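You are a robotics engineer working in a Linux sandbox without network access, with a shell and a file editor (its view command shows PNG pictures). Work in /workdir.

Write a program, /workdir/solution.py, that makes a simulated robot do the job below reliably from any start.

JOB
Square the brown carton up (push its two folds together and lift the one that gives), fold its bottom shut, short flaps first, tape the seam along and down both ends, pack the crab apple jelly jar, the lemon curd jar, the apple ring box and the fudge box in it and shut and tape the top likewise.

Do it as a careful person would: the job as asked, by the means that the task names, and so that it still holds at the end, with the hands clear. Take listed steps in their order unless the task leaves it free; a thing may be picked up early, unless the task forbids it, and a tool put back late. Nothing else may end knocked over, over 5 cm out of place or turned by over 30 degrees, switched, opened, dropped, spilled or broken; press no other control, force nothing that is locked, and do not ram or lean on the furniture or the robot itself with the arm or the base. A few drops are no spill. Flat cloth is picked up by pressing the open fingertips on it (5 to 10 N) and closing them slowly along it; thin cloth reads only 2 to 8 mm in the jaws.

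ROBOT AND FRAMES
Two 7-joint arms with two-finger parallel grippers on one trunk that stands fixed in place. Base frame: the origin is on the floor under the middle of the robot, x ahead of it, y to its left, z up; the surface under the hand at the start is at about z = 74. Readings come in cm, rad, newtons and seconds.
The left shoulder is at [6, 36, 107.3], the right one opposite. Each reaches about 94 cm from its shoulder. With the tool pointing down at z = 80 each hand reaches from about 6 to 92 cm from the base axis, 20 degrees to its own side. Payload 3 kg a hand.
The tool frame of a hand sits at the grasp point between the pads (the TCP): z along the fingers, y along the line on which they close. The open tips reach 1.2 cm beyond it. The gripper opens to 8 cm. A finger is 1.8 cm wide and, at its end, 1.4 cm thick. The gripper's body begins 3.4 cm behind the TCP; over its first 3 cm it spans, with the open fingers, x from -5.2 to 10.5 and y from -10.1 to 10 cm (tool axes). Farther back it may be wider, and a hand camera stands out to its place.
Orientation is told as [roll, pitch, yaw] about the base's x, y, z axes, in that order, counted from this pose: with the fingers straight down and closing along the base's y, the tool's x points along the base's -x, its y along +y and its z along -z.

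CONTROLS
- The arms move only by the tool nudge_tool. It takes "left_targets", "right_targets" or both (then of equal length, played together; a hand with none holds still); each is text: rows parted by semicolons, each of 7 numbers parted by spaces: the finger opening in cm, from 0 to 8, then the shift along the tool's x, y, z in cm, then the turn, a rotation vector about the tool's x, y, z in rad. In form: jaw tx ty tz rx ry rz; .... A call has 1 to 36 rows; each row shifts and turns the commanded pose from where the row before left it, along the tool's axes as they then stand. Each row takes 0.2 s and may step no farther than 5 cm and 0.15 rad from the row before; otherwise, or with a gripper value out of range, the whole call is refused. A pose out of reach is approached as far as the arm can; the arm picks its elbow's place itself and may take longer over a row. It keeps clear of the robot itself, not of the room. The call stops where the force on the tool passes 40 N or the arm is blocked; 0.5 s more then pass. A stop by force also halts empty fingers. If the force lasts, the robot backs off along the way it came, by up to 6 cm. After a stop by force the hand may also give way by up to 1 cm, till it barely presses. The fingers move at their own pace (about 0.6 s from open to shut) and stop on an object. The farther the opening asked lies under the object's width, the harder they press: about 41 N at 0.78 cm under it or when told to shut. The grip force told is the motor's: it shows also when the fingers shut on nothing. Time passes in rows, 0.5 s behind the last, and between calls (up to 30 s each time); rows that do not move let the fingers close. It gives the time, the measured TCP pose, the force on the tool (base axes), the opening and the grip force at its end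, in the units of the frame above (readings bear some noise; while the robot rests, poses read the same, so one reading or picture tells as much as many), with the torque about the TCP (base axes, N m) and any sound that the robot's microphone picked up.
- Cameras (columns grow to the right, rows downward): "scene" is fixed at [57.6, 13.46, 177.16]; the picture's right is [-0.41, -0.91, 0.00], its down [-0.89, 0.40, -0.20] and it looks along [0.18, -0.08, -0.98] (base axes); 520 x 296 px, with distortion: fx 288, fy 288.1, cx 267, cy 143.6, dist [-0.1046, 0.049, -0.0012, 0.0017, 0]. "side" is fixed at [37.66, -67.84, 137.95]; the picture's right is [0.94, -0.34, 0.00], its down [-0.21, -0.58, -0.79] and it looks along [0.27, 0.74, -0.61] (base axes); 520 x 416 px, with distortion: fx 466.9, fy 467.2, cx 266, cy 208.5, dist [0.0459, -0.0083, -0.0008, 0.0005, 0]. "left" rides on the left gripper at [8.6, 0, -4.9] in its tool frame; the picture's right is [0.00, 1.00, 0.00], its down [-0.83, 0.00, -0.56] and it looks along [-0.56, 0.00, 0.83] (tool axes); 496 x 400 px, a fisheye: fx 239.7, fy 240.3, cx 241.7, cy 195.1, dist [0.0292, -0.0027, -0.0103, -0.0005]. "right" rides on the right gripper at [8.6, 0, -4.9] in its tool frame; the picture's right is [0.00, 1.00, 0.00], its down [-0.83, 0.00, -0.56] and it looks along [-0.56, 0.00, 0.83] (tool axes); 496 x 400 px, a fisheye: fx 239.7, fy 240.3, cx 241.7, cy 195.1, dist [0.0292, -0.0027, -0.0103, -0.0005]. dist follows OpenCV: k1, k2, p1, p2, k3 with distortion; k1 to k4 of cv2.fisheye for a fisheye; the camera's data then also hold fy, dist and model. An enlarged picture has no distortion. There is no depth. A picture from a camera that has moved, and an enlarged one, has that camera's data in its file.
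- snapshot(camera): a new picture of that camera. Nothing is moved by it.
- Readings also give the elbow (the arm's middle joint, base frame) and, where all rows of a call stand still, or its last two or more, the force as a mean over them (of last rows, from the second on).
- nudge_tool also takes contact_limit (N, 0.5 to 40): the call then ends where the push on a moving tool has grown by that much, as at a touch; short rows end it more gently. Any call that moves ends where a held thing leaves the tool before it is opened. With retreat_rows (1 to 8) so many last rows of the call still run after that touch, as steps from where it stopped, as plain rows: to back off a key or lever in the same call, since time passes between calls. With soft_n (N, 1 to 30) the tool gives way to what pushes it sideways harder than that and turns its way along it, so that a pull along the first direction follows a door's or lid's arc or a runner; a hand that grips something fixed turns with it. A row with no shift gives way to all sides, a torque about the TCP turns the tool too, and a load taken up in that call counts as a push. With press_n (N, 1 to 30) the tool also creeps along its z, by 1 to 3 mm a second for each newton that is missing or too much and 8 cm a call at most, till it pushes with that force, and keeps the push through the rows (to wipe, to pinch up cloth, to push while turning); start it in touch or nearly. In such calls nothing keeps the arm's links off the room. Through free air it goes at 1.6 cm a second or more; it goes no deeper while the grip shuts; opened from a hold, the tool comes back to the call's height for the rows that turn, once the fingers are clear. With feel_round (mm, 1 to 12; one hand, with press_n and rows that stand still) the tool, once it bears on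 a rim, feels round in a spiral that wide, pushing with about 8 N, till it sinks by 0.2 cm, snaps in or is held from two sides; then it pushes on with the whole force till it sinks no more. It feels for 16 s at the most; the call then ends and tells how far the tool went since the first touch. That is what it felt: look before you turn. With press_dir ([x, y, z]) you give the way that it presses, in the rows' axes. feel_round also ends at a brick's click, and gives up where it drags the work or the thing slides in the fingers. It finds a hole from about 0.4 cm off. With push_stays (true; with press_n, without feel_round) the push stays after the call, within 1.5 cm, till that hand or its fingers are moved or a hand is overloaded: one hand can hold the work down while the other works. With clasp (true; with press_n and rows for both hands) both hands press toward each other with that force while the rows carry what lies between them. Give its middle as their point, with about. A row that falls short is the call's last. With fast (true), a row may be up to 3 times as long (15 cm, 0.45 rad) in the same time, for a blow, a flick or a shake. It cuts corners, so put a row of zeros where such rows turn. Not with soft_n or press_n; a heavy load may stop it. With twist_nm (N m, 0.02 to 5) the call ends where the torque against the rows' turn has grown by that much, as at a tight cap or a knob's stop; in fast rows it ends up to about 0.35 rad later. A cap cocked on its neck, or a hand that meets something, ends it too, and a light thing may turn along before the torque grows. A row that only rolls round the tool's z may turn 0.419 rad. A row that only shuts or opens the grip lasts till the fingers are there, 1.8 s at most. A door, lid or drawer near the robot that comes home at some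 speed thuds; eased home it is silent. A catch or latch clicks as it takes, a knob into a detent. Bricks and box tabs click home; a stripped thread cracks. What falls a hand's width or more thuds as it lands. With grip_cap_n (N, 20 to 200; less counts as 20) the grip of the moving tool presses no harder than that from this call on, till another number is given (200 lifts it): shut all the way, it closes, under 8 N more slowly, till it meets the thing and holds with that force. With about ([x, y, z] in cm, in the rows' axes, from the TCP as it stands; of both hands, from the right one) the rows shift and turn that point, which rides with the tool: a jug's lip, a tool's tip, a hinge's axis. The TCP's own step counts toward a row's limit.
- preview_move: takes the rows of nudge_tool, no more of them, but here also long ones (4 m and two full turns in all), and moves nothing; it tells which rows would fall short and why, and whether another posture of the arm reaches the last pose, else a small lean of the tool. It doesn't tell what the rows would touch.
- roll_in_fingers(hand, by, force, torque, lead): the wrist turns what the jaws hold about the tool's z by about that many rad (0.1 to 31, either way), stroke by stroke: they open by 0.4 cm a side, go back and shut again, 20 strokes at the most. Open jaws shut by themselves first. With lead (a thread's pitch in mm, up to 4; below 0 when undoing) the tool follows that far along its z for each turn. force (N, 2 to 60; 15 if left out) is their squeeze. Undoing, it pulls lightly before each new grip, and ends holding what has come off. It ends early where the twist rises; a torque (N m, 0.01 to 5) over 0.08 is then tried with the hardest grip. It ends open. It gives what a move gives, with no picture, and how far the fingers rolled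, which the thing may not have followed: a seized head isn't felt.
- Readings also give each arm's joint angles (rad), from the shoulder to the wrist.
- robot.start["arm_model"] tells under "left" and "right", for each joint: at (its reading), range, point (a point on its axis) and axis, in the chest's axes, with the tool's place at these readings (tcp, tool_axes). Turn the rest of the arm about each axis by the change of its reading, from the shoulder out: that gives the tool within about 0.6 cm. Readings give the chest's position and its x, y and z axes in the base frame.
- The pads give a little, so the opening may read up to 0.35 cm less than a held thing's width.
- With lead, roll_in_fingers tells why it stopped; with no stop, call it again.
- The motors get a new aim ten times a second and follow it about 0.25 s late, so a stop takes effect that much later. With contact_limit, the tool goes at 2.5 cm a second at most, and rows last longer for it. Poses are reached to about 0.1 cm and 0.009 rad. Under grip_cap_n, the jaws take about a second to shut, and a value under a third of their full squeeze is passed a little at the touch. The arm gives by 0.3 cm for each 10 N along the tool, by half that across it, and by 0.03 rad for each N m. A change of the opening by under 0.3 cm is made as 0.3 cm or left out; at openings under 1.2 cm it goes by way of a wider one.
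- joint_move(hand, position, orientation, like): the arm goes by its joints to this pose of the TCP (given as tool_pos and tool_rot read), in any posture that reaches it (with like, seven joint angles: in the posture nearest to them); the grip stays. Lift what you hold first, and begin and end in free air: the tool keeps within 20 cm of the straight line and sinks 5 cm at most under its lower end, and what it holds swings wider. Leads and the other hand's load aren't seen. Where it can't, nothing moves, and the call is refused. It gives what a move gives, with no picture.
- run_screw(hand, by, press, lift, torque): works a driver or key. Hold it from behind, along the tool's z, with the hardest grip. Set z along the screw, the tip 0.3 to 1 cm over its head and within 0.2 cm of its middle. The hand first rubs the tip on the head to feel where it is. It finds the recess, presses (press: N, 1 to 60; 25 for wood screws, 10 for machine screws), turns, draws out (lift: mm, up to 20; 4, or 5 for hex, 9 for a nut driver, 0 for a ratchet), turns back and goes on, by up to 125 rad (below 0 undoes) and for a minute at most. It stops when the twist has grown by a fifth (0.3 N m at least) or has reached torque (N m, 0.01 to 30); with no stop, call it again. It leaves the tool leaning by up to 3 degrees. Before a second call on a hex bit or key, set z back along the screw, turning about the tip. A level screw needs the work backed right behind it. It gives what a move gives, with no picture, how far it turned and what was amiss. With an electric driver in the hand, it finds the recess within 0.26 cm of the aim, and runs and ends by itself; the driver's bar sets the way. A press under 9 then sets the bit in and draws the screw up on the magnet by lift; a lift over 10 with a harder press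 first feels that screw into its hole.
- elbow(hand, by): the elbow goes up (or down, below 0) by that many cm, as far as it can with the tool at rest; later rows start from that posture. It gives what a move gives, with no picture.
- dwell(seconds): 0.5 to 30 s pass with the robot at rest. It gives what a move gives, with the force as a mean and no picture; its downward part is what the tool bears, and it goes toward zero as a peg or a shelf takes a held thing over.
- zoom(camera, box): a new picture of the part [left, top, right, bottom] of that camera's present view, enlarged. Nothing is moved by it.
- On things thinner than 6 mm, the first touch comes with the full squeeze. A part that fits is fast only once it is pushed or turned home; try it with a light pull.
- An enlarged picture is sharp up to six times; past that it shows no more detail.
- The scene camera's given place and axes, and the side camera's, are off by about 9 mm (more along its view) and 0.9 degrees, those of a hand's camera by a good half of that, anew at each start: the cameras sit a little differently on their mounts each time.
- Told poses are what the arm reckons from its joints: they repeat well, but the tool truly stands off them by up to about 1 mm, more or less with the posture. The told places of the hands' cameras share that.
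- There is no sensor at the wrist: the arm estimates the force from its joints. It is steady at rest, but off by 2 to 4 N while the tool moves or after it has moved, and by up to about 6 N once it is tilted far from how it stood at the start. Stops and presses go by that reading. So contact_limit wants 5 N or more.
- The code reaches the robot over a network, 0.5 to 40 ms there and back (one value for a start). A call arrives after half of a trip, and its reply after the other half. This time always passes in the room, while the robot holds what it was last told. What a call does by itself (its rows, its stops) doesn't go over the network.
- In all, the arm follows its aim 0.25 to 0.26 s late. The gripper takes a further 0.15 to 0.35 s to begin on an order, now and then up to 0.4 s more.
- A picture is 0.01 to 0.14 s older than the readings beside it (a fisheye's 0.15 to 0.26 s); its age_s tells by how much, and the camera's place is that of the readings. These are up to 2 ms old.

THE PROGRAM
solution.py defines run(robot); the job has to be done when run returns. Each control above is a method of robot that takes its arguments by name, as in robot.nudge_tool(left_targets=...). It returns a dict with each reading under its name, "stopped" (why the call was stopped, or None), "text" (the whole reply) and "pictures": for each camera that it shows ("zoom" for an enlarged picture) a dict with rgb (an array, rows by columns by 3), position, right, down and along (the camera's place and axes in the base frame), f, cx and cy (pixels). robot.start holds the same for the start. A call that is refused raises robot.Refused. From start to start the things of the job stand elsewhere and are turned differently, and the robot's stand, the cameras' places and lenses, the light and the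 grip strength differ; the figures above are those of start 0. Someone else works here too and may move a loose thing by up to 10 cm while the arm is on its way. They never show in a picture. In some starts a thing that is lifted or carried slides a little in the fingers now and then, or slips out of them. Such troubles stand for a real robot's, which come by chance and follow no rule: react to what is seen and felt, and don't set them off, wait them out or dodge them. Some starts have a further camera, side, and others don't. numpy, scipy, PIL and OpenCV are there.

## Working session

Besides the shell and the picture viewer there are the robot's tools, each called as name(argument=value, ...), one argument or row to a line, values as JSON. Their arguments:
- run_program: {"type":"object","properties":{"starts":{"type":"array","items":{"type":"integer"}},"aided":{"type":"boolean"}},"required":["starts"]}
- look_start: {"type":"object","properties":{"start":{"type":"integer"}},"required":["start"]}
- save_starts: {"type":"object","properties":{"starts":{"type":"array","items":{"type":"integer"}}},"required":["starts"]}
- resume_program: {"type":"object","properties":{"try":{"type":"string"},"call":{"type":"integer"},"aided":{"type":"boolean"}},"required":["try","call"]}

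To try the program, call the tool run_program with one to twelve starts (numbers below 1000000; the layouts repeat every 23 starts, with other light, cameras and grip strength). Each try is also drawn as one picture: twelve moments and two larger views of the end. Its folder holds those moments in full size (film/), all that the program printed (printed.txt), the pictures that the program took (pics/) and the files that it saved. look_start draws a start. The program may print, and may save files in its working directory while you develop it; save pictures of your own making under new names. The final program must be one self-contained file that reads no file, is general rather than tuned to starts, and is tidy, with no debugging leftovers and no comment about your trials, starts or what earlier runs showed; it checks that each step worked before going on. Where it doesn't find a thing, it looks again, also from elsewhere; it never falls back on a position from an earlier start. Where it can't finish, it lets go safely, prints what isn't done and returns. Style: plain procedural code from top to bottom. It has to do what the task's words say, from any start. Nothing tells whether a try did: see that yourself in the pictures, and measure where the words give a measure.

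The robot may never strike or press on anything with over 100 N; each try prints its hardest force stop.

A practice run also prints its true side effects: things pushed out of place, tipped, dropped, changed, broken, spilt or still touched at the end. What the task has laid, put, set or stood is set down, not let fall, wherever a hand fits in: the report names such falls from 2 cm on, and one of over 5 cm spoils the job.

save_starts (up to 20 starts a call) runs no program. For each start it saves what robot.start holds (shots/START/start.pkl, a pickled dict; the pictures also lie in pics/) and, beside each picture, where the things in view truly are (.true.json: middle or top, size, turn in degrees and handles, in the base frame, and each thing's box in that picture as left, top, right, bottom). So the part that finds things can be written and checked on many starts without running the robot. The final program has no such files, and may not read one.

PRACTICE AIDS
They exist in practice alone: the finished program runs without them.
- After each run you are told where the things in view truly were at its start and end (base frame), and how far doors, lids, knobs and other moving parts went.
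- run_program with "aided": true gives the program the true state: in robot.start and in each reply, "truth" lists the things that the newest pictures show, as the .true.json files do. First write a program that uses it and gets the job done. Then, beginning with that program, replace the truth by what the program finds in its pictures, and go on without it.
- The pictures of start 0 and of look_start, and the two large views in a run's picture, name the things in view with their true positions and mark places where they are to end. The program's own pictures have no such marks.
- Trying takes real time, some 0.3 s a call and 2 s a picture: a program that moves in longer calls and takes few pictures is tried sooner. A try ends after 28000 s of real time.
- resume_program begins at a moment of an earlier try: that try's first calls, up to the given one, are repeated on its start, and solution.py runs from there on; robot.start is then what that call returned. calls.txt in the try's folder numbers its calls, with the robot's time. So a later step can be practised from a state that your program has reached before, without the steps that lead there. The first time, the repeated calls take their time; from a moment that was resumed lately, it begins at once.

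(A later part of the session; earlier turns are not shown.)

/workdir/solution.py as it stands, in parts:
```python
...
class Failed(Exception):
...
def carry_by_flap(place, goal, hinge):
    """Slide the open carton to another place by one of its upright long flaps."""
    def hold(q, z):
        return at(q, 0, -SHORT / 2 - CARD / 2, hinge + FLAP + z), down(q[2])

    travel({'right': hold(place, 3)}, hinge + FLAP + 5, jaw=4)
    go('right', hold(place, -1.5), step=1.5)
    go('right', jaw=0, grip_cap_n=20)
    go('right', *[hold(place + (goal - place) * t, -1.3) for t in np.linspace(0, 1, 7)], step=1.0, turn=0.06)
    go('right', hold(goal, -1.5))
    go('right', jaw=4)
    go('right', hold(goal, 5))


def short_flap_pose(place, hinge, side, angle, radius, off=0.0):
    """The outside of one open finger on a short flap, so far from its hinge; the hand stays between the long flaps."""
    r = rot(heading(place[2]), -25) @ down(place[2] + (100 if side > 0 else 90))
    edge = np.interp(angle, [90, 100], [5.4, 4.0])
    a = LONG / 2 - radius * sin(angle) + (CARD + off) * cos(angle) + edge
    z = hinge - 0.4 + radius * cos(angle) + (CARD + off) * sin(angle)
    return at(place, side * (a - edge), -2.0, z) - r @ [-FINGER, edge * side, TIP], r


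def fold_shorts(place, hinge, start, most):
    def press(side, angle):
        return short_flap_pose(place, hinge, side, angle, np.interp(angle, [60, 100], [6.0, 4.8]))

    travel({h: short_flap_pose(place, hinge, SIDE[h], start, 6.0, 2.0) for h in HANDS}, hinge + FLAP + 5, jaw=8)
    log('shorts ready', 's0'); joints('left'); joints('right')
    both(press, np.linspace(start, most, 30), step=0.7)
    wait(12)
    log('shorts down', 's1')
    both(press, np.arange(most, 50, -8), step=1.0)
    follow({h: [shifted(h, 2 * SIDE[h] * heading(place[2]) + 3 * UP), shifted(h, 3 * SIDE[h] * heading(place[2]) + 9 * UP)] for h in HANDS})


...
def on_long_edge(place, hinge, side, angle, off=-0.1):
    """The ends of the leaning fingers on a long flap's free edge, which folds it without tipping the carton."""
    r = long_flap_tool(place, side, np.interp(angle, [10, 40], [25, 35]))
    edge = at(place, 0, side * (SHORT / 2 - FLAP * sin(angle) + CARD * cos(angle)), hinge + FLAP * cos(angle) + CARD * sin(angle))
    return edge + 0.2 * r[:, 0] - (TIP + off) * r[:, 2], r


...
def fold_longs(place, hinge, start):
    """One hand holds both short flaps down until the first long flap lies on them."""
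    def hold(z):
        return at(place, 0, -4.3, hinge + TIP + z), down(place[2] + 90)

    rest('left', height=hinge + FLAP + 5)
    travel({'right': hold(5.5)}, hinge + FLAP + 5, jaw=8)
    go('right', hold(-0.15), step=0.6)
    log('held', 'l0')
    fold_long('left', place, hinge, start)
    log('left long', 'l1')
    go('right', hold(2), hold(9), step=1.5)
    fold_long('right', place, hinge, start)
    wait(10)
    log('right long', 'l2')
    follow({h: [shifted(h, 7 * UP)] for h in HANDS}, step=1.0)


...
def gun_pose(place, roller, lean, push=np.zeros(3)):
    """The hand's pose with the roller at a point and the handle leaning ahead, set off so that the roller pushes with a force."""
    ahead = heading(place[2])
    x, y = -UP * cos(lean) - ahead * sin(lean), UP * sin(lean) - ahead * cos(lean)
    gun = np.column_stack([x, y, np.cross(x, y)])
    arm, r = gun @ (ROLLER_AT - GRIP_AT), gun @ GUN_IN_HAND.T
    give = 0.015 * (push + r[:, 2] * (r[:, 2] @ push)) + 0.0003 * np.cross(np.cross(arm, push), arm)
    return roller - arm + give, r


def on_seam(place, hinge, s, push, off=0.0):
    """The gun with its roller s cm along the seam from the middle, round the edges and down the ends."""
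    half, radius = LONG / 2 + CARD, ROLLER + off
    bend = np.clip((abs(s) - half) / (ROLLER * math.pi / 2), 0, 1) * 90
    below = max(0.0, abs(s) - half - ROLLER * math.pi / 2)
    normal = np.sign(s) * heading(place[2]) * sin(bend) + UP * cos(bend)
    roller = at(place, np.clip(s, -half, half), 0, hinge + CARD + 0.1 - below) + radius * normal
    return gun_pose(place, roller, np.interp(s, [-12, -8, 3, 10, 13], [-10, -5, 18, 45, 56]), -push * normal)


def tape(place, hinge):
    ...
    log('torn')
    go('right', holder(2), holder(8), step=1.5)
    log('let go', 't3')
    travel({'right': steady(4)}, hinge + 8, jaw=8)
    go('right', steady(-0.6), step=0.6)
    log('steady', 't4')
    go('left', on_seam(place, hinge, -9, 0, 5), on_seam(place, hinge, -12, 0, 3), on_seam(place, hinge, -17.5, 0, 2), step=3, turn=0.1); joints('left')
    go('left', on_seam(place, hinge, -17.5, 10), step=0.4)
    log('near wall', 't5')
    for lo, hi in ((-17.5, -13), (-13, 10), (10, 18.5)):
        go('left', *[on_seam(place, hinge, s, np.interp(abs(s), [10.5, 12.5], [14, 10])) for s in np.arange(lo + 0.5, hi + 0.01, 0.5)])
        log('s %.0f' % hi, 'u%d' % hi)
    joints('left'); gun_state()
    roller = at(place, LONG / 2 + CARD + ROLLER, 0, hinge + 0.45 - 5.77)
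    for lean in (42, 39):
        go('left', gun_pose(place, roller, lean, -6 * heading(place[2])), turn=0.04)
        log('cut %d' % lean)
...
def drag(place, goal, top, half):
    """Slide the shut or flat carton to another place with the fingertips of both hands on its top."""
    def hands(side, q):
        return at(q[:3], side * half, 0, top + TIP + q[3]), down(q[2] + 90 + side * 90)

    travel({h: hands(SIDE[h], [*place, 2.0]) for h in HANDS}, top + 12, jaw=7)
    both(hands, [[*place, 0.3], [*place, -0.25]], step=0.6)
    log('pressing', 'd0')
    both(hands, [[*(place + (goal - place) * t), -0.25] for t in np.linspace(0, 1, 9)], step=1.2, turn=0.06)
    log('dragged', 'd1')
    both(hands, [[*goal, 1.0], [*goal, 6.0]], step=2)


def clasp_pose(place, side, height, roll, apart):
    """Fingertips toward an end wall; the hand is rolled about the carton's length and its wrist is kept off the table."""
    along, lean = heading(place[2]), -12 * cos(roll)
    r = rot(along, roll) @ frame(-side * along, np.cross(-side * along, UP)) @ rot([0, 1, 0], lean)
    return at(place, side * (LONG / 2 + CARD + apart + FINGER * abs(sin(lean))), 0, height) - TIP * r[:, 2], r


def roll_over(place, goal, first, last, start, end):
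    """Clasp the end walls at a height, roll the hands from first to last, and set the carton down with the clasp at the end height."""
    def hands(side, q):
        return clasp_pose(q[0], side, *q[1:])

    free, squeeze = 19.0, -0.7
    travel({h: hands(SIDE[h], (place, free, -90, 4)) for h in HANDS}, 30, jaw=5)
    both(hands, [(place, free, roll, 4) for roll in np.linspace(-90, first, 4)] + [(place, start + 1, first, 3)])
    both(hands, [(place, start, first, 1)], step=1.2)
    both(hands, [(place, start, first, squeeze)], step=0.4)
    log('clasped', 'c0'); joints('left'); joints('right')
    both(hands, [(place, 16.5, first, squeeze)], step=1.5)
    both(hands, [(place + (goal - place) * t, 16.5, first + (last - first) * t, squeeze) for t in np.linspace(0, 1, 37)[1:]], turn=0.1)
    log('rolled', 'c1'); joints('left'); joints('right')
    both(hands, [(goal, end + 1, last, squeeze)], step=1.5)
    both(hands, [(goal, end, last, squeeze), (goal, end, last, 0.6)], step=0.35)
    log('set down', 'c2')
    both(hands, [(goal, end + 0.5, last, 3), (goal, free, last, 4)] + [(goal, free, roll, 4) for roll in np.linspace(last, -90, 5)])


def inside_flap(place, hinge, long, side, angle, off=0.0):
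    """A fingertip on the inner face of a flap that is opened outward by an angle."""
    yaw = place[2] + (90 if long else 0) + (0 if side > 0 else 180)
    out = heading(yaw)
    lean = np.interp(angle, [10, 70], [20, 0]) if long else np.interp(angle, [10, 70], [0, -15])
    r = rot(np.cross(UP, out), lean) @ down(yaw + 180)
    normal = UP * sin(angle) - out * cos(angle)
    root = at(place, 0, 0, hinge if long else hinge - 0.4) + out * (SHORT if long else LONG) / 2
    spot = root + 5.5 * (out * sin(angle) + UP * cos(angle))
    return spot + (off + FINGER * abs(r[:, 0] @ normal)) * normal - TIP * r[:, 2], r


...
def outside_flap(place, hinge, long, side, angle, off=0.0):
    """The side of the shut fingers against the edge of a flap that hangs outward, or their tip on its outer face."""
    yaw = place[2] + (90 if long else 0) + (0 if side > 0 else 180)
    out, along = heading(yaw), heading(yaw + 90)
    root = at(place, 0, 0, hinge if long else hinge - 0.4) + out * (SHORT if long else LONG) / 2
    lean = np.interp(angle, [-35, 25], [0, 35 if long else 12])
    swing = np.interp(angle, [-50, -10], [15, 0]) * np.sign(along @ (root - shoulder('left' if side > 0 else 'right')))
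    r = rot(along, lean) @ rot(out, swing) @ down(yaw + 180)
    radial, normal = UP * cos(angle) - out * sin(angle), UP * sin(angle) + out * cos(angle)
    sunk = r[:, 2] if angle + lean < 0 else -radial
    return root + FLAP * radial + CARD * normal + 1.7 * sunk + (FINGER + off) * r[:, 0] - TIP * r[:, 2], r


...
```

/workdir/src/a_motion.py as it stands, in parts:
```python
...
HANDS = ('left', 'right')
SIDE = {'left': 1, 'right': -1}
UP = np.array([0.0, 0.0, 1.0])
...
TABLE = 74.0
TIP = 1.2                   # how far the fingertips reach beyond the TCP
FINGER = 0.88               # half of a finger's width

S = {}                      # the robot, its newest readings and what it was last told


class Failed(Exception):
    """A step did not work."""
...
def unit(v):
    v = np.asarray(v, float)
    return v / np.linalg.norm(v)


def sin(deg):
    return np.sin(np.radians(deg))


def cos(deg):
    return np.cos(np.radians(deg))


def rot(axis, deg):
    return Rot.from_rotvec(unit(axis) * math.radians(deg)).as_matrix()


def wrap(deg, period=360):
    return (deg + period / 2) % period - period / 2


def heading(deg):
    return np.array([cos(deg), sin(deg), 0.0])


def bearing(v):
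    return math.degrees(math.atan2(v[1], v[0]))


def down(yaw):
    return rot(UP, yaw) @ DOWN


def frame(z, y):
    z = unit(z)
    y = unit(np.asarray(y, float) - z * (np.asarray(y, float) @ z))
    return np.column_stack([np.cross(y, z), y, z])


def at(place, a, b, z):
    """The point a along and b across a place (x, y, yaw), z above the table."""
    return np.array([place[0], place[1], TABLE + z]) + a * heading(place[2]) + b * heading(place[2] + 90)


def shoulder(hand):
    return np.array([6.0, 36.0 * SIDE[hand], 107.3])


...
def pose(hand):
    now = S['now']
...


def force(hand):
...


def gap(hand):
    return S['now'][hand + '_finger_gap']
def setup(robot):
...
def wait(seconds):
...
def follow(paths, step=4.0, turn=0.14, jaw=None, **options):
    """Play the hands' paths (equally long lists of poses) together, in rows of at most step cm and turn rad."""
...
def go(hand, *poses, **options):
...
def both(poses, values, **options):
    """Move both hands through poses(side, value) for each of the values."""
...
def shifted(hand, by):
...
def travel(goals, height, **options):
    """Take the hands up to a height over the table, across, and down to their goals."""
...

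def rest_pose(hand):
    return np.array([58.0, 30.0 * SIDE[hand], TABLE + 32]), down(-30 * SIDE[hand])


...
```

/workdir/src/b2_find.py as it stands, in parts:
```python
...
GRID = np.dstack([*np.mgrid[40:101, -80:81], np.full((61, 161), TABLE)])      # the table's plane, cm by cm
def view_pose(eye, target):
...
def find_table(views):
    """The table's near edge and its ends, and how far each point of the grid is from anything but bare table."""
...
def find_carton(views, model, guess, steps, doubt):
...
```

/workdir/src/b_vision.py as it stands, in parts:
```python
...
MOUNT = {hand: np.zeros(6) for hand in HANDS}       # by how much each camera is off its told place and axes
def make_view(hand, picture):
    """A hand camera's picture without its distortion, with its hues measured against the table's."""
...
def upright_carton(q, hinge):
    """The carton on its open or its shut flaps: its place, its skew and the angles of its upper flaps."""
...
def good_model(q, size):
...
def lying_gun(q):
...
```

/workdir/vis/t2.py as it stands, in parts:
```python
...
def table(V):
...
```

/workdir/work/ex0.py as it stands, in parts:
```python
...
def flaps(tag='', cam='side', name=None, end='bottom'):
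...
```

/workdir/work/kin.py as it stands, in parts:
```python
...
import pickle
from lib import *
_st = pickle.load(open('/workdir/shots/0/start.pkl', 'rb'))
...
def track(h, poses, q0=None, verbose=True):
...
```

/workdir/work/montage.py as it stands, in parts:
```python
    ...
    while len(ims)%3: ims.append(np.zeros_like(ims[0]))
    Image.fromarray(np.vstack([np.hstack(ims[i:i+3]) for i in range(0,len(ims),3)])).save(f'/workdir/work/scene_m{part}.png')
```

```bash
cd /workdir
python3 - <<'E'
p='/workdir/src/a_motion.py'; s=open(p).read()
s=s.replace('''S = {}                      # the robot, its newest readings and what it was last told
''','''# The carton. Its place is (x, y, yaw of its length); its flaps are counted from upright, inward.
LONG, SHORT, WALL, FLAP, CARD = 21.0, 15.0, 9.6, 7.5, 0.35
STEP, SLOT = 0.4, 0.3       # the short flaps are hinged so much lower; all flaps are so much narrower at each side
FLAT = 2.0                  # how far it gapes when flat
ON_FLAPS, ON_BASE = 17.05, 9.8      # height of the upper hinges when it stands on open flaps, and on shut ones

# The tape gun, in its own frame: x from the handle to the roller, y toward the roll, z up as it lies on the table.
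GUN_AXIS = 2.9              # height of its middle plane as it lies
ROLL_AT, ROLLER_AT, ROLLER = np.array([13.1, 2.6, 0.0]), np.array([23.55, -3.35, 0.0]), 1.2
GRIP_AT = np.array([5.0, 0.0, 0.35])
GUN_TILT = 30.0             # so tilted, the hand's body rests on the handle and the gun cannot droop

# The goods, each with its spot in the carton (along, across, floor) and the hand's turn and lean there.
GOODS = {
    'fudge box': dict(size=(7.0, 4.5, 4.0), colour='purple', hand='right', spot=(0.3, 1.0, 0.4), turn=-90, lean=15),
    'apple ring box': dict(size=(7.5, 4.0, 6.0), colour='green', hand='left', spot=(5.9, -1.0, 0.75), turn=-90, lean=0),
    'crab apple jelly jar': dict(size=(5.0, 5.0, 6.2), colour='red', hand='left', spot=(-5.5, -3.3, 0.75), turn=-90, lean=0),
    'lemon curd jar': dict(size=(5.0, 5.0, 6.2), colour='yellow', hand='right', spot=(-5.5, 3.3, 0.75), turn=90, lean=0),
}

S = {}                      # the robot, its newest readings, what it was last told and what it has found
''')
s=s[:s.index('def rest_pose')]+'''def press(hand, newtons):
    """Push down with a force that stays until this hand moves again."""
    p, r = S['cmd'][hand]
    go(hand, *[(p, r)] * 10, press_n=newtons, press_dir=(r.T @ -UP).tolist(), push_stays=True)


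def rest(*hands):
    travel({h: (np.array([56.0, 30.0 * SIDE[h], TABLE + 32]), down(-30 * SIDE[h])) for h in hands or HANDS}, 30)


def back_off():
    """Let go of whatever the hands bear on, and lift them."""
    for hand in HANDS:
        try:
            p, r = pose(hand)
            go(hand, jaw=min(8.0, gap(hand) + 2))
            go(hand, (p - 2 * r[:, 2], r), (p - 3 * r[:, 2] + UP * max(0.0, TABLE + 20 - p[2]), r), step=1.5)
        except Failed as trouble:
            print('The %s hand is not clear: %s' % (hand, trouble))


def attempt(action, *arguments):
    try:
        action(*arguments)
    except Failed as trouble:
        print('Trouble: %s' % trouble)
        back_off()


def tries(failure, count=3):
    yield from range(count)
    raise Failed(failure)


'''
open(p,'w').write(s)
E
cat > src/c_steps.py <<'E'
# ---------------------------------------------------------------- looking at the carton

def eyes(place, top, turn=0):
    """Both cameras on a carton, so that between them they see both ends and both sides."""
    target, height = at(place, 0, 0, top / 2), 26 + 0.6 * top
    return {'left': view_pose(at(place, 0, 0, height) + 28 * heading(88 + turn), target),
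            'right': view_pose(at(place, 0, 0, height) + 26 * heading(-126 + turn), target)}


def see_lying(guess):
    top = 1 + SHORT * sin(guess[3])
    travel(eyes(guess, top), top + 8)
    return find_carton(look(), lying_carton, guess, [2, 2, 6, 10], [0.5, 0.5, 2, 3])[0]


def see_upright(guess, hinge):
    top = hinge + FLAP * cos(min(np.abs(guess[4:])))
    travel(eyes(guess, top), top + 6)
    return find_carton(look(), lambda q: upright_carton(q, hinge), guess, [2, 2, 6, 0, 0, 0, 0, 0], [0.5, 0.5, 2, 2, 5, 5, 5, 5])[0]


def with_flaps(q, shorts=None, longs=None):
    q = np.array([*q, 0, 0, 0, 0, 0][:8], float)
    if shorts is not None:
        q[[4, 6]] = shorts
    if longs is not None:
        q[[5, 7]] = longs
    return q


def near(place, goal, distance, turn):
    return math.dist(place[:2], goal[:2]) < distance and abs(place[2] - goal[2]) < turn


def station(name):
    """Where the carton is worked on: within reach of both arms and well on the table."""
    return np.array([np.clip(S['table'][0] + 12, 68, 71), *{'flat': (-19, 90), 'roll': (-11, 90), 'work': (-3, 45)}[name]])


# ---------------------------------------------------------------- the goods

def survey():
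    views = []
    for eye, target in (((52, 32, 40), (72, 30, 0)), ((66, 28, 32), (71, -2, 0)), ((82, 27, 30), (69, 0, 0))):
        travel({h: view_pose(np.array(eye) * [1, SIDE[h], 1] + TABLE * UP, np.array(target) * [1, SIDE[h], 1] + TABLE * UP)
                for h in HANDS}, 26, jaw=8)
        views += look()
    find_table(views)
    flat, found = calibrate(views)
    find_table(views)
    S['gun'] = find_gun(views)
    S['goods'] = {name: find_good(name, views) for name in GOODS}
    return flat


def grasp_pose(name, lean):
    """The hand on a good's top edge, tilted where it is far off and turned so that the fingers miss its neighbours."""
    good, where = GOODS[name], S['goods'][name]
    hand, (length, width, height) = good['hand'], good['size']
    out = (at(where, 0, 0, 0) - shoulder(hand))[:2]
    tilt = math.degrees(math.asin(np.clip((np.linalg.norm(out) - 77) / 21, 0, 0.6)))
    others = [solid for other, place in S['goods'].items() if other != name for solid in good_model(place, GOODS[other]['size'])]
    outlines = [np.float32(solid[0, :, :2]) for solid in others + lying_gun(S['gun'])]

    def merit(yaw):
        tips = [at([*where[:2], yaw], 0, side * (width / 2 + 2), 0)[:2] for side in (1, -1)]
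        room = min(-cv2.pointPolygonTest(outline, tuple(tip), True) for outline in outlines for tip in tips)
        return min(room, 3.0) - abs(yaw - bearing(out) + (0 if tilt else 15 * SIDE[hand])) / 100

    turns = [wrap(where[2] - bearing(out), 180)] if length > width else range(-90, 91, 10)
    yaw = max((bearing(out) + turn for turn in turns), key=merit)
    return at(where, 0, 0, height - 0.7), rot(heading(bearing(out) - 90), tilt) @ down(yaw) @ rot([0, 1, 0], lean)


def pick(name, lean):
    """Look at a good from close by and take it. Gives the lean of the hand at which it hangs upright."""
    good = GOODS[name]
    hand, width = good['hand'], good['size'][1]
    for _ in tries('the %s cannot be picked up' % name, 6):
        p, r = grasp_pose(name, lean)
        travel({hand: (p - 8 * r[:, 2], r)}, 21, jaw=min(8.0, width + 2.5))
        before, where = S['goods'][name], find_good(name, look(hand))
        if where is None:
            continue
        S['goods'][name] = where
        if math.dist(before[:2], where[:2]) > 2.5:
            continue
        p, r = grasp_pose(name, lean)
        go(hand, (p - 4 * r[:, 2], r))
        go(hand, (p, r), step=1.2)
        go(hand, jaw=0, grip_cap_n=20)
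        go(hand, (p + 3 * UP, r), step=1.5)
        log('picked ' + name)
        if abs(gap(hand) - width) < 0.8:
            return math.degrees(math.atan2(r[2, 0], -r[2, 2]))
        go(hand, (p, r), step=1.5)
        go(hand, jaw=8)


def put(name, place, floor, lean, height):
    """Set the held good down at a place, coming over at a height."""
    good = GOODS[name]
    hand, (_, width, tall) = good['hand'], good['size']

    def above(z):
        return at(place, 0, 0, floor + tall - 0.7 + z), down(place[2]) @ rot([0, 1, 0], lean)

    travel({hand: above(height)}, floor + tall + height, step=3)
    go(hand, above(min(height, 7)), step=1.5)
    go(hand, above(0.1), step=0.5, contact_limit=10)
    log('put %s %s %s' % (name, S['now']['stopped'] is not None, np.round(pose(hand)[0] - above(0)[0], 2)))
    go(hand, jaw=width + 1.0)
    go(hand, above(4), above(height + 2), step=2)


def parking_room(name, flat):
    """For each point of the grid, by how much a good standing there keeps clear of the work and within its hand's reach."""
    def corners(place, half_length, half_width, shift=0.0):
        return [at(place, shift + a * half_length, b * half_width, 0)[:2] for a in (1, -1) for b in (1, -1)]

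    zones = [corners(flat, 19, 13) + corners(station('flat'), 19, 13), corners(station('roll'), 33, 12), corners(S['gun'], 6, 10.5, 2)]
    zones += [corners(where, 6.5, 6.5) for other, where in S['goods'].items() if other in S['parked']]
    free = np.ones(GRID.shape[:2], np.uint8)
    for zone in zones:
        cv2.fillConvexPoly(free, cv2.convexHull(np.int32(np.rint(zone - GRID[0, 0, :2])[:, ::-1])), 0)
    reach = np.linalg.norm((GRID - shoulder(GOODS[name]['hand']))[..., :2], axis=2)
    return np.minimum(cv2.distanceTransform(free, cv2.DIST_L2, 5) - 4.5, 76 - reach)


def clear_table(flat):
    S['parked'] = []
    for name in sorted(GOODS, key=lambda n: S['goods'][n][0]):
        room, where = parking_room(name, flat), S['goods'][name]
        way = np.linalg.norm(GRID[..., :2] - where[:2], axis=2)
        if room.flat[way.argmin()] < 0:
            merit = np.minimum(np.minimum(room, S['room'] - 6), 1.5) - way / 100 - 9 * (GRID[..., 1] * SIDE[GOODS[name]['hand']] < 0)
            spot = np.array([*GRID.reshape(-1, 3)[merit.argmax(), :2], 0.0])
            print('park', name, spot, merit.max())
            put(name, spot, 0, pick(name, 0), 8)
            S['goods'][name] = spot
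        S['parked'].append(name)


def pack(name, q):
    good = GOODS[name]
    a, b, floor = good['spot']
    lean = pick(name, good['lean'])
    put(name, [*at(q, a, b, 0)[:2], q[2] + good['turn']], floor, lean, 16)
    S['goods'][name] = np.array([*at(q, a, b, 0)[:2], q[2] + 90])
    look(good['hand'])


# ---------------------------------------------------------------- squaring and moving the carton

def drag(place, goal, top, half):
    """Slide the shut or flat carton to another place with the fingertips of both hands on its top."""
    def hands(side, q):
        return at(q[:3], side * half, 0, top + TIP + q[3]), down(q[2] + 90 + side * 90)

    place = place[:3]
    travel({h: hands(SIDE[h], [*place, 2.0]) for h in HANDS}, top + 12, jaw=7)
    both(hands, [[*place, 0.3], [*place, -0.25]], step=0.6)
    log('pressing')
    both(hands, [[*(place + (goal - place) * t), -0.25] for t in np.linspace(0, 1, 9)], step=1.2, turn=0.06)
    both(hands, [[*goal, 1.0], [*goal, 6.0]], step=2)


def carry_by_flap(place, goal, hinge):
    """Slide the open carton to another place by one of its upright long flaps."""
    def hold(q, z):
        return at(q, 0, -SHORT / 2 - CARD / 2, hinge + FLAP + z), down(q[2])

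    place = place[:3]
    travel({'right': hold(place, 3)}, hinge + FLAP + 5, jaw=4)
    go('right', hold(place, -1.5), step=1.5)
    go('right', jaw=0, grip_cap_n=20)
    go('right', *[hold(place + (goal - place) * t, -1.3) for t in np.linspace(0, 1, 7)], step=1.0, turn=0.06)
    go('right', hold(goal, -1.5))
    go('right', jaw=4)
    go('right', hold(goal, 5))


def open_up(q):
    """The left fingers stop the fold that stays down; the right ones push the other fold in and carry it up and over."""
    along = heading(q[2])
    low_fold = at(q, LONG / 2 + SHORT / 2 * cos(q[3]), 0, 0)

    def stop(angle, push, lift=0.0):
        lean = np.interp(angle, [30, 65], [0, 20])
        z = 0.3 + 2 * FINGER * sin(lean)
        heights, behind = np.array([z, z + 5.5 * cos(lean) + 4.32 * sin(lean)]), np.array([0, 4.32 * cos(lean) - 5.5 * sin(lean)])
        wall = min(0, *(((heights - CARD) * cos(angle) - CARD) / sin(angle) - behind)) if angle > 45 else 0
        r = rot(np.cross(along, UP), -lean) @ down(q[2] - 180)
        return low_fold - (wall + push) * along + (z + lift) * UP - r @ [-FINGER, 0, TIP], r

    def carry(angle, push, bear=0.0, lift=0.0):
        wall = UP * sin(angle) - along * cos(angle)
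        fold = low_fold + 0.37 * UP - LONG * along + SHORT * wall
        r = down(q[2])
        return fold + push * unit(low_fold + CARD * UP - fold) - bear * wall + lift * UP - r @ [-FINGER, 0, TIP], r

    def hands(side, angle):
        push = np.interp(angle, [8, 20, 34], [1.5, 0.7, 0.2])
        return stop(angle, push) if side > 0 else carry(angle, push, np.interp(angle, [30, 70, 80, 92], [0, 0.2, 0.2, 0.55]))

    start = q[3]
    travel({'left': stop(start, -1.5, 1.2), 'right': carry(start, -1.5, lift=1.5)}, 10 + SHORT * sin(start), jaw=6)
    follow({'left': [stop(start, -1.5), hands(1, start)], 'right': [carry(start, -1.5), hands(-1, start)]}, step=0.3)
    log('preloaded')
    both(hands, [*np.arange(start + 2, 91, 2), 92], step=1.0)
    log('opened')
    go('left', shifted('left', 2 * along), step=0.5)
    go('left', shifted('left', along + 8 * UP), shifted('left', 14 * along + 20 * UP))
    go('right', *[carry(angle, 0.2, 0.5) for angle in range(94, 135, 2)], step=1.0)
    log('over')
    wait(4)
    go('right', *[carry(angle, 0.2, np.interp(angle, [90, 120], [0, 0.4])) for angle in range(132, 89, -2)], step=1.0)
    go('right', shifted('right', 2 * UP), step=0.5)
    go('right', shifted('right', 5 * UP))


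def square_up(q):
    for _ in tries('the carton does not open', 4):
        if q[3] < 20 and not near(q, station('flat'), 3, 6):
            attempt(drag, q, station('flat'), 0.95, 14)
            q = see_lying([*station('flat'), FLAT])
        attempt(open_up, q)
        q = see_lying([*at(q, SHORT / 2 * cos(q[3]), 0, 0)[:2], q[2], 88])
        if abs(q[3] - 90) < 9:
            return q


def clasp_pose(place, side, height, roll, apart):
    """Fingertips toward an end wall; the hand is rolled about the carton's length and its wrist is kept off the table."""
    along, lean = heading(place[2]), -12 * cos(roll)
    r = rot(along, roll) @ frame(-side * along, np.cross(-side * along, UP)) @ rot([0, 1, 0], lean)
    return at(place, side * (LONG / 2 + CARD + apart + FINGER * abs(sin(lean))), 0, height) - TIP * r[:, 2], r


def roll_over(place, goal, first, last, start, end):
    """Clasp the end walls at a height, roll the hands from first to last, and set the carton down with the clasp at the end height."""
    def hands(side, q):
        return clasp_pose(q[0], side, *q[1:])

    place, free, squeeze = place[:3], 19.0, -0.7
    travel({h: hands(SIDE[h], (place, free, -90, 4)) for h in HANDS}, 30, jaw=5)
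    both(hands, [(place, free, roll, 4) for roll in np.linspace(-90, first, 4)] + [(place, start + 1, first, 3)])
    both(hands, [(place, start, first, 1)], step=1.2)
    both(hands, [(place, start, first, squeeze)], step=0.4)
    log('clasped')
    both(hands, [(place, 16.5, first, squeeze)], step=1.5)
    both(hands, [(place + (goal - place) * t, 16.5, first + (last - first) * t, squeeze) for t in np.linspace(0, 1, 37)[1:]], turn=0.1)
    log('rolled')
    both(hands, [(goal, end + 1, last, squeeze)], step=1.5)
    both(hands, [(goal, end, last, squeeze), (goal, end, last, 0.6)], step=0.35)
    both(hands, [(goal, end + 0.5, last, 3), (goal, free, last, 4)] + [(goal, free, roll, 4) for roll in np.linspace(last, -90, 5)])


def bring_to_work(q, hinge):
    for _ in tries('the carton cannot be moved to where it is worked on'):
        attempt(carry_by_flap, q, station('work'), hinge)
        q = see_upright([*station('work'), *q[3:]], hinge)
        if near(q, station('work'), 2, 7):
            return q


def stand_up(q):
    roll_over(q, station('roll') + [2, 0, 0], -30, 60, 10.0, ON_FLAPS - WALL / 2)
    return bring_to_work(see_upright(with_flaps(station('roll')), ON_FLAPS), ON_FLAPS)


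def turn_over(q):
    drag(q, station('roll'), ON_FLAPS + 0.45, 9)
    q = see_upright([*station('roll'), *q[3:]], ON_FLAPS)
    roll_over(q, station('roll'), -160, 20, 10.2, 7.3)
    return bring_to_work(see_upright(with_flaps(station('roll')), ON_BASE), ON_BASE)


# ---------------------------------------------------------------- the flaps

def short_flap_pose(place, hinge, side, angle, radius, off=0.0):
    """The outside of one open finger on a short flap, so far from its hinge; the hand stays between the long flaps."""
    r = rot(heading(place[2]), -25) @ down(place[2] + (100 if side > 0 else 90))
    edge = np.interp(angle, [90, 100], [5.4, 4.0])
    a = LONG / 2 - radius * sin(angle) + (CARD + off) * cos(angle) + edge
    z = hinge - STEP + radius * cos(angle) + (CARD + off) * sin(angle)
    return at(place, side * (a - edge), -2.0, z) - r @ [-FINGER, edge * side, TIP], r


def fold_shorts(q, hinge, most):
    def hands(side, angle):
        return short_flap_pose(q, hinge, side, angle, np.interp(angle, [60, 100], [6.0, 4.8]))

    start = min(q[4], q[6])
    travel({h: short_flap_pose(q, hinge, SIDE[h], start, 6.0, 2.0) for h in HANDS}, hinge + FLAP + 5, jaw=8)
    both(hands, np.linspace(start, most, 30), step=0.7)
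    wait(12)
    log('shorts down')
    both(hands, np.arange(most, 50, -8), step=1.0)
    follow({h: [shifted(h, 2 * SIDE[h] * heading(q[2]) + 3 * UP), shifted(h, 3 * SIDE[h] * heading(q[2]) + 9 * UP)] for h in HANDS})


def long_flap_tool(place, side, lean):
    return rot(heading(place[2]), -side * lean) @ down(place[2] - side * 90)


def on_long_edge(place, hinge, side, angle, off=-0.1):
    """The ends of the leaning fingers on a long flap's free edge, which folds it without tipping the carton."""
    r = long_flap_tool(place, side, np.interp(angle, [10, 40], [25, 35]))
    edge = at(place, 0, side * (SHORT / 2 - FLAP * sin(angle) + CARD * cos(angle)), hinge + FLAP * cos(angle) + CARD * sin(angle))
    return edge + 0.2 * r[:, 0] - (TIP + off) * r[:, 2], r


def on_long_face(place, hinge, side, angle, radius, off=0.0, along=0.0, lean=35):
    r = long_flap_tool(place, side, lean)
    normal = side * heading(place[2] + 90) * cos(angle) + UP * sin(angle)
    spot = at(place, along, side * (SHORT / 2 - radius * sin(angle)), hinge + radius * cos(angle))
    return spot + (CARD + off + FINGER * abs(r[:, 0] @ normal)) * normal - TIP * r[:, 2], r


def fold_long(hand, q, hinge):
    side = SIDE[hand]
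    start = min(q[6 - side], 40)
    travel({hand: on_long_edge(q, hinge, side, start, 2.0)}, hinge + FLAP + 5, jaw=4)
    go(hand, *[on_long_edge(q, hinge, side, angle) for angle in np.arange(start, 43, 2)],
       *[on_long_face(q, hinge, side, angle, np.interp(angle, [50, 90], [6.3, 4.2]), np.interp(angle, [60, 90], [0, -0.55]))
         for angle in range(50, 91, 4)], step=0.6)


def fold_longs(q, hinge):
    """One hand holds both short flaps down until the first long flap lies on them."""
    def hold(z):
        return at(q, 0, -4.3, hinge + TIP + z), down(q[2] + 90)

    rest('left')
    travel({'right': hold(5.5)}, hinge + FLAP + 5, jaw=8)
    go('right', hold(-0.15), step=0.6)
    log('held')
    fold_long('left', q, hinge)
    log('left long')
    go('right', hold(2), hold(9), step=1.5)
    fold_long('right', q, hinge)
    wait(10)
    log('right long')
    follow({h: [shifted(h, 7 * UP)] for h in HANDS}, step=1.0)


def shut(q, hinge):
    for _ in tries('the short flaps do not stay folded'):
        attempt(fold_shorts, q, hinge, 120 if hinge == ON_FLAPS else 108)
        q = see_upright(with_flaps(q, shorts=60), hinge)
        if min(q[4], q[6]) > 47:
            break
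    for _ in tries('the long flaps do not stay folded'):
        attempt(fold_longs, q, hinge)
        q = see_upright(with_flaps(q, 88, 45), hinge)
        if min(q[5], q[7]) > 28:
            return q


def flap_root(place, hinge, long, side):
    """The middle of a flap's hinge, and the yaw in which the flap opens."""
    yaw = place[2] + (90 if long else 0) + (0 if side > 0 else 180)
    return at([*place[:2], yaw], (SHORT if long else LONG) / 2, 0, hinge if long else hinge - STEP), yaw


def inside_flap(place, long, side, angle, off=0.0):
    """A fingertip on the inner face of a flap that is opened outward by an angle."""
    root, yaw = flap_root(place, ON_BASE, long, side)
    out = heading(yaw)
    r = rot(np.cross(UP, out), np.interp(angle, [10, 70], [20, 0] if long else [0, -15])) @ down(yaw + 180)
    normal = UP * sin(angle) - out * cos(angle)
    return root + 5.5 * (out * sin(angle) + UP * cos(angle)) + (off + FINGER * abs(r[:, 0] @ normal)) * normal - TIP * r[:, 2], r


def splay(q, long):
    def hands(side, angle):
        return inside_flap(q, long, side, angle)

    travel({h: inside_flap(q, long, SIDE[h], 0, 1.2) for h in HANDS}, ON_BASE + FLAP + 4, jaw=4)
    both(hands, np.arange(0, 126, 5), step=0.8)
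    wait(3)
    both(hands, np.arange(125, 50, -10), step=1.2)
    follow({h: [shifted(h, 7 * UP)] for h in HANDS})


def outside_flap(place, long, side, angle, off=0.0):
    """The side of the shut fingers against the edge of a flap that hangs outward, or their tip on its outer face."""
    root, yaw = flap_root(place, ON_BASE, long, side)
    out, along = heading(yaw), heading(yaw + 90)
    lean = np.interp(angle, [-35, 25], [0, 35 if long else 12])
    swing = np.interp(angle, [-50, -10], [15, 0]) * np.sign(along @ (root - shoulder('left' if side > 0 else 'right')))
    r = rot(along, lean) @ rot(out, swing) @ down(yaw + 180)
    radial, normal = UP * cos(angle) - out * sin(angle), UP * sin(angle) + out * cos(angle)
    sunk = r[:, 2] if angle + lean < 0 else -radial
    return root + FLAP * radial + CARD * normal + 1.7 * sunk + (FINGER + off) * r[:, 0] - TIP * r[:, 2], r


def raise_flaps(q, long):
    def hands(side, angle):
        return outside_flap(q, long, side, angle)

    start, most = min(q[4 + long], q[6 + long]), 14 if long else 12
    travel({h: outside_flap(q, long, SIDE[h], start, 1.2) for h in HANDS}, ON_BASE + FLAP + 4, jaw=0)
    both(hands, np.linspace(start, most, 21), step=0.8)
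    both(hands, np.linspace(most, -25, 5), step=1.2)
    follow({h: [shifted(h, 5 * UP)] for h in HANDS})


def open_top(q):
    """Bend the top flaps far out, since the hands are wider than the carton."""
    for _ in tries('the top flaps do not stay open'):
        for long in (0, 1):
            if max(q[4 + long], q[6 + long]) > -55:
                attempt(splay, q, long)
        q = see_upright(with_flaps(q, -71, -71), ON_BASE)
        if max(q[4:]) < -55:
            return q


def raise_top(q):
    for _ in tries('the top flaps do not stay up'):
        for long in (0, 1):
            if min(q[4 + long], q[6 + long]) < -22:
                attempt(raise_flaps, q, long)
        q = see_upright(with_flaps(q, -11, -11), ON_BASE)
        if min(q[4:]) > -22:
            return q


# ---------------------------------------------------------------- the tape

GUN_IN_HAND = np.array([[cos(GUN_TILT), 0, sin(GUN_TILT)], [0, -1, 0], [sin(GUN_TILT), 0, -cos(GUN_TILT)]])
EDGE = 1.1                  # the carton's top edges are as good as rounded by so much
TAIL = 5.5                  # how far the tape goes down the ends


def gun_grip(lift=0.0):
    return at(S['gun'], GRIP_AT[0], 0, GUN_AXIS + GRIP_AT[2] + lift), rot(UP, S['gun'][2]) @ GUN_IN_HAND.T


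def take_gun():
    travel({'left': gun_grip(20)}, 26, jaw=6)
    S['gun'] = find_gun(look('left'))
    go('left', gun_grip(6))
    go('left', gun_grip(1), gun_grip(), step=1.0)
    go('left', jaw=0, grip_cap_n=200)
    go('left', gun_grip(2), gun_grip(16), step=1.5)
    look('left')


def return_gun():
    travel({'left': gun_grip(8)}, 42)
    go('left', gun_grip(1), step=1.5)
    go('left', gun_grip(), step=0.4)
    go('left', jaw=6)
    go('left', gun_grip(14))


def gun_pose(place, roller, lean, push):
    """The hand's pose with the roller at a point and the handle leaning ahead, set off so that the roller pushes with a force."""
    ahead = heading(place[2])
    x, y = -UP * cos(lean) - ahead * sin(lean), UP * sin(lean) - ahead * cos(lean)
    gun = np.column_stack([x, y, np.cross(x, y)])
    arm, r = gun @ (ROLLER_AT - GRIP_AT), gun @ GUN_IN_HAND.T
    give = 0.015 * (push + r[:, 2] * (r[:, 2] @ push)) + 0.0003 * np.cross(np.cross(arm, push), arm)
    return roller - arm + give, r


def on_seam(place, hinge, s, push, off=0.0, lean=None):
    """The gun with its roller s cm along the seam from the middle, round the edges and down the ends."""
    half, bow = LONG / 2 + CARD - EDGE, (ROLLER + EDGE) * math.pi / 2
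    bend = np.clip((abs(s) - half) / bow, 0, 1) * 90
    normal = np.sign(s) * heading(place[2]) * sin(bend) + UP * cos(bend)
    roller = at(place, np.clip(s, -half, half), 0, hinge + CARD + 0.05 - EDGE - max(0.0, abs(s) - half - bow)) + (EDGE + ROLLER + off) * normal
    return gun_pose(place, roller, lean or np.interp(s, [-12, -8, 3, 10, 13], [-10, -5, 18, 45, 56]), -push * normal)


def tack(q, hinge):
    """While one hand holds the long flaps down at the near end, a short piece of tape fixes them at the other."""
    def holder(z):
        r = rot(heading(q[2] + 90), -20) @ down(q[2])
        return at(q, -8.5, 0, hinge + z) - r @ [FINGER, 0, TIP], r

    travel({'right': holder(8)}, hinge + FLAP + 4, jaw=8)
    go('right', holder(1.5), step=0.6)
    go('right', jaw=4.5)
    go('right', holder(0.05), step=0.5)
    log('holder')
    travel({'left': on_seam(q, hinge, 4.5, 0, 4)}, hinge + 27, step=3, turn=0.1)
    go('left', on_seam(q, hinge, 4.5, 0, 0.3), step=1.0)
    log('hover')
    go('left', on_seam(q, hinge, 4.5, 16), step=0.3)
    log('landed')
    go('left', *[on_seam(q, hinge, s, 16) for s in np.arange(5, 9.1, 0.5)])
    log('tack')
    go('left', shifted('left', 13 * UP), step=1.5)
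    go('right', holder(2), holder(8), step=1.5)
    log('let go')


def lay_strip(q, hinge):
    """One strip up the near end, along the seam and down the far end, while the other hand steadies the carton."""
    def steady(off):
        return on_long_face(q, hinge, -1, 90, 1.8, off, along=-2.0, lean=38)

    end = LONG / 2 + CARD - 2 * EDGE + (ROLLER + EDGE) * math.pi / 2 + TAIL
    travel({'right': steady(4)}, hinge + 8, jaw=8)
    go('right', steady(-0.2), step=0.8)
    press('right', 13)
    log('steady')
    go('left', on_seam(q, hinge, -9, 0, 5), on_seam(q, hinge, -12, 0, 3), on_seam(q, hinge, -end, 0, 2), step=3, turn=0.1)
    log('hover')
    go('left', on_seam(q, hinge, -end, 14), step=0.4)
    log('near wall')
    for lo, hi in ((-end, -13.5), (-13.5, -9), (-9, 0), (0, 9), (9, 13.5), (13.5, end)):
        go('left', *[on_seam(q, hinge, s, np.interp(abs(s), [10.5, 12.5], [16, 14])) for s in np.linspace(lo, hi, round((hi - lo) * 2) + 1)[1:]])
        log('s %.0f' % hi)
    go('left', on_seam(q, hinge, end, 6, lean=40), turn=0.04)
    log('cut')
    go('left', shifted('left', 3 * heading(q[2])), shifted('left', 3 * heading(q[2]) + 16 * UP), step=1.5)
    go('right', steady(5), step=1.5)


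def seal(q, hinge):
    rest('right')
    take_gun()
    tack(q, hinge)
    lay_strip(q, hinge)
    rest('right')
    return_gun()
    return see_upright(with_flaps(q, 90, 90), hinge)


E
cat > src/main.py <<'E'
# ---------------------------------------------------------------- the job

def run(robot):
    setup(robot)
    try:
        q = survey()
        clear_table(q)
        q = square_up(q)
        q = stand_up(q)
        q = seal(shut(q, ON_FLAPS), ON_FLAPS)
        q = open_top(turn_over(q))
        for name in GOODS:
            pack(name, q)
            q = see_upright(q, ON_BASE)
        q = raise_top(q)
        q = seal(shut(q, ON_BASE), ON_BASE)
        rest()
        print('done', S['now']['time'])
    except Failed as trouble:
        print('FAILED', trouble)
        log('failed'); S['robot'].snapshot(camera='scene')
E
cat > src/dbg.py <<'E'
# ---- development only
import pickle, time as _time
from PIL import Image
USE_TRUTH = True
TRUE = {}
def _note_truth(r):
    T = {t['name'].replace('brown carton ', ''): t for t in r.get('truth', [])}
    return T
def snap_truth(need=None):
    T = {}
    for cam in S.setdefault('dcams', ['scene', 'side']) + ['left', 'right']:
        try: T.update(_note_truth(S['robot'].snapshot(camera=cam)))
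        except S['robot'].Refused: S['dcams'] = ['scene']
        if need is None or need(T): break
    return T
_n = [0]
def look(*hands):
    wait(0.5)
    R = {h: S['robot'].snapshot(camera=h) for h in hands or HANDS}
    TRUE.clear()
    for r in R.values(): TRUE.update(_note_truth(r))
    _n[0] += 1
    S['dump'] = dict(pics={h: dict(r['pictures'][h]) for h, r in R.items()}, truth=TRUE, poses={h: pose(h) for h in HANDS}, time=S['now']['time'],
                     mount={h: m.copy() for h, m in MOUNT.items()}, table=S.get('table'), gun=S.get('gun'), goods=S.get('goods'))
    dump()
    print('  look %d t%.0f' % (_n[0], S['now']['time']), *['%s off %s q %s' % (h[0], np.round(pose(h)[0] - S['cmd'][h][0], 2), np.round(S['now'][h + '_joint angles'], 1).tolist()) for h in R])
    for h in R:
        if S['now'][h + '_grip_force'] < 5: S['cmd'][h] = pose(h)
    return [make_view(h, r['pictures'][h]) for h, r in R.items()]
def dump(**more):
    S['dump'].update(more); pickle.dump(S['dump'], open('look%02d.pkl' % _n[0], 'wb'))
def heard():
    h = S['heard'].replace('heard: ', ' '); S['heard'] = ''
    return h
def log(tag):
    print(tag, 't%.0f' % S['now']['time'], *['%s F%s d%s g%.2f' % (h[0], np.round(force(h)).astype(int).tolist(), np.round(pose(h)[0] - S['cmd'][h][0], 2).tolist(), gap(h)) for h in HANDS], heard())
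def true_lying(T):
    if 'back wall' in T and ('left wall' in T or 'right wall' in T):
        w = T.get('left wall') or T['right wall']
        yaw = 90 + wrap(bearing(T['back wall']['axis']), 180)
        th = 180 - T['back wall']['now']
        c = np.array(T['back wall']['centre']) + SHORT / 2 * cos(th) * heading(yaw)
        return np.array([c[0], c[1], yaw, th])
def true_upright(T, guess, hinge):
    e = 'bottom' if hinge > 12 else 'top'
    N = ['%s %s flap' % (k, e) for k in ('left', 'right', 'front', 'back')]
    if not all(n in T for n in N[2:]): return None
    f, b = T[N[2]], T[N[3]]
    c = (np.array(f['pivot']) + b['pivot']) / 2
    yaw = guess[2] + wrap(bearing(f['axis']) - guess[2], 180)
    d = np.array(f['pivot']) - c
    q = np.array([c[0], c[1], yaw, wrap(bearing(d) - yaw - 90, 180), *guess[4:]], float)
    for n in N:
        if n in T:
            k = int(round((bearing(np.array(T[n]['pivot']) - c) - yaw) / 90)) % 4
            q[4 + k] = T[n]['now']
    return q
_see_lying, _see_upright, _find_gun, _find_good = see_lying, see_upright, find_gun, find_good
def _compare(tag, q, t, **more):
    dump(kind=tag, true=t, **more)
    print(tag, 'true', None if t is None else np.round(t, 1).tolist(), 'err', None if t is None or q is None else np.round(q - t, 2).tolist())
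    return t if USE_TRUTH and t is not None else q
def see_lying(guess):
    q = _see_lying(guess); t = true_lying(TRUE)
    if t is None and TRUE: TRUE.update(snap_truth(lambda T: true_lying(T) is not None)); t = true_lying(TRUE)
    return _compare('lying', q, t, guess=guess)
def see_upright(guess, hinge):
    q = _see_upright(guess, hinge); t = true_upright(TRUE, guess, hinge)
    if t is None and TRUE: TRUE.update(snap_truth(lambda T: true_upright({**TRUE, **T}, guess, hinge) is not None)); t = true_upright(TRUE, guess, hinge)
    return _compare('upright', q, t, guess=guess, hinge=hinge)
def find_gun(views):
    g = TRUE.get('red tape gun'); q = _find_gun(views)
    return _compare('gun', q, g and np.array([*g['handles'][0][:2], g['yaw']]))
def find_good(name, views):
    g = TRUE.get(name); q = _find_good(name, views)
    t = g and np.array([*g['centre'][:2], g['yaw'] if q is None else q[2] + wrap(g['yaw'] - q[2], 180) * ('box' in name)])
    return _compare(name, q, t)
_calibrate = calibrate
def calibrate(views):
    q, found = _calibrate(views)
    print('mount', {h: np.round(m, 2).tolist() for h, m in MOUNT.items()}, 'found %.2f' % found, 'table', S['table'])
    return _compare('flat', q, true_lying(TRUE)), found


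E
cat > src/mk.sh <<'E'
#!/bin/bash
cd /workdir/src; cat a_motion.py b_vision.py b2_find.py c_steps.py dbg.py "$@" > ../solution.py; python3 -m py_compile ../solution.py
E
src/mk.sh main.py
cd vis; cat > t5.py <<'E'
from v import *
sys.path.insert(0,'/workdir/work')
import importlib.util
ns={}; exec(open('/workdir/work/kin.py').read().replace('from lib import *',''),globals())
# survey and look poses
for h in HANDS:
    P=[view_pose(np.array(e)*[1,SIDE[h],1]+TABLE*UP,np.array(t)*[1,SIDE[h],1]+TABLE*UP) for e,t in (((52, 32, 40), (72, 30, 0)), ((66, 28, 32), (71, -2, 0)), ((82, 27, 30), (69, 0, 0)))]
    P+=[eyes(pl,top)[h] for pl,top in (([71,-19,90],1),([71,-11,90],16),([71,-11,90],24.6),([71,-3,45],24.6),([71,-3,45],10))]
    track(h,P)
E
python3 t5.py
```

```text
[ 61.   31.1 110. ] q [ 0.08 -0.06  0.01  2.09  0.    1.01 -0.01] err 0.0 m 0.95 elbow [ 12.  35. 139.] wrist [ 50.  32. 130.]
[ 67.6  18.3 104.8] q [ 0.13  0.24  0.08  1.88  0.44  0.93 -1.45] err 0.0 m 1.16 elbow [ 21.  33. 136.] wrist [ 58.  26. 123.]
[ 77.7  18.1 103. ] q [ 0.07  0.78  0.11  1.02  0.32  1.47 -1.91] err 0.0 m 0.92 elbow [ 34.  33. 124.] wrist [ 73.  27. 123.]
[ 71.6  -0.9 100. ] q [ 0.35  0.62  0.1   1.42  0.44  0.96 -1.4 ] err 0.0 m 1.10 elbow [ 29.  26. 128.] wrist [ 63.  10. 118.]
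[ 71.6   7.1 108.7] q [ 0.28  0.46  0.06  1.45  0.42  1.14 -1.44] err 0.0 m 1.27 elbow [ 26.  30. 132.] wrist [ 63.  17. 127.]
[ 71.6   7.1 113.7] q [ 0.28  0.45  0.04  1.34  0.39  1.25 -1.39] err 0.0 m 1.24 elbow [ 26.  30. 132.] wrist [ 63.  17. 132.]
[ 71.6  15.1 113.7] q [ 0.19  0.37  0.01  1.45  0.42  1.28 -1.51] err 0.0 m 1.34 elbow [ 25.  32. 134.] wrist [ 63.  24. 132.]
[ 71.6  15.1 105.2] q [ 0.19  0.41  0.02  1.6   0.48  1.1  -1.61] err 0.0 m 1.32 elbow [ 26.  32. 133.] wrist [ 63.  24. 124.]
[ 61.  -31.1 110. ] q [ 0.09 -0.06 -0.    2.09  0.    1.01 -0.01] err 0.0 m 0.95 elbow [ 12. -35. 139.] wrist [ 50. -32. 130.]
[ 67.6 -18.3 104.8] q [ 0.13  0.23  0.07  1.88  0.44  0.93 -1.45] err 0.0 m 1.16 elbow [ 21. -33. 136.] wrist [ 58. -26. 123.]
[ 77.7 -18.1 103. ] q [ 0.08  0.78  0.11  1.02  0.33  1.47 -1.92] err 0.0 m 0.92 elbow [ 34. -33. 124.] wrist [ 73. -27. 123.]
[ 61.5 -32.1  99.6] q [ 0.05  0.03 -0.02  2.31  0.59  0.62 -1.37] err 0.0 m 0.73 elbow [ 15. -36. 139.] wrist [ 49. -35. 118.]
[ 61.5 -24.1 108.3] q [ 0.12 -0.07  0.04  2.21  0.4   0.76 -1.04] err 0.0 m 0.83 elbow [ 12. -35. 139.] wrist [ 48. -29. 126.]
[ 61.5 -24.1 113.3] q [ 0.11 -0.11  0.04  2.12  0.35  0.89 -0.98] err 0.0 m 0.91 elbow [ 11. -35. 140.] wrist [ 48. -30. 131.]
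[ 61.5 -16.1 113.3] q [ 0.19 -0.06  0.1   2.08  0.31  0.85 -0.82] err 0.0 m 0.96 elbow [ 12. -34. 139.] wrist [ 49. -23. 130.]
[ 61.5 -16.1 104.8] q [ 0.22  0.02  0.09  2.21  0.4   0.62 -0.92] err 0.0 m 0.83 elbow [ 14. -33. 139.] wrist [ 48. -22. 122.]
```

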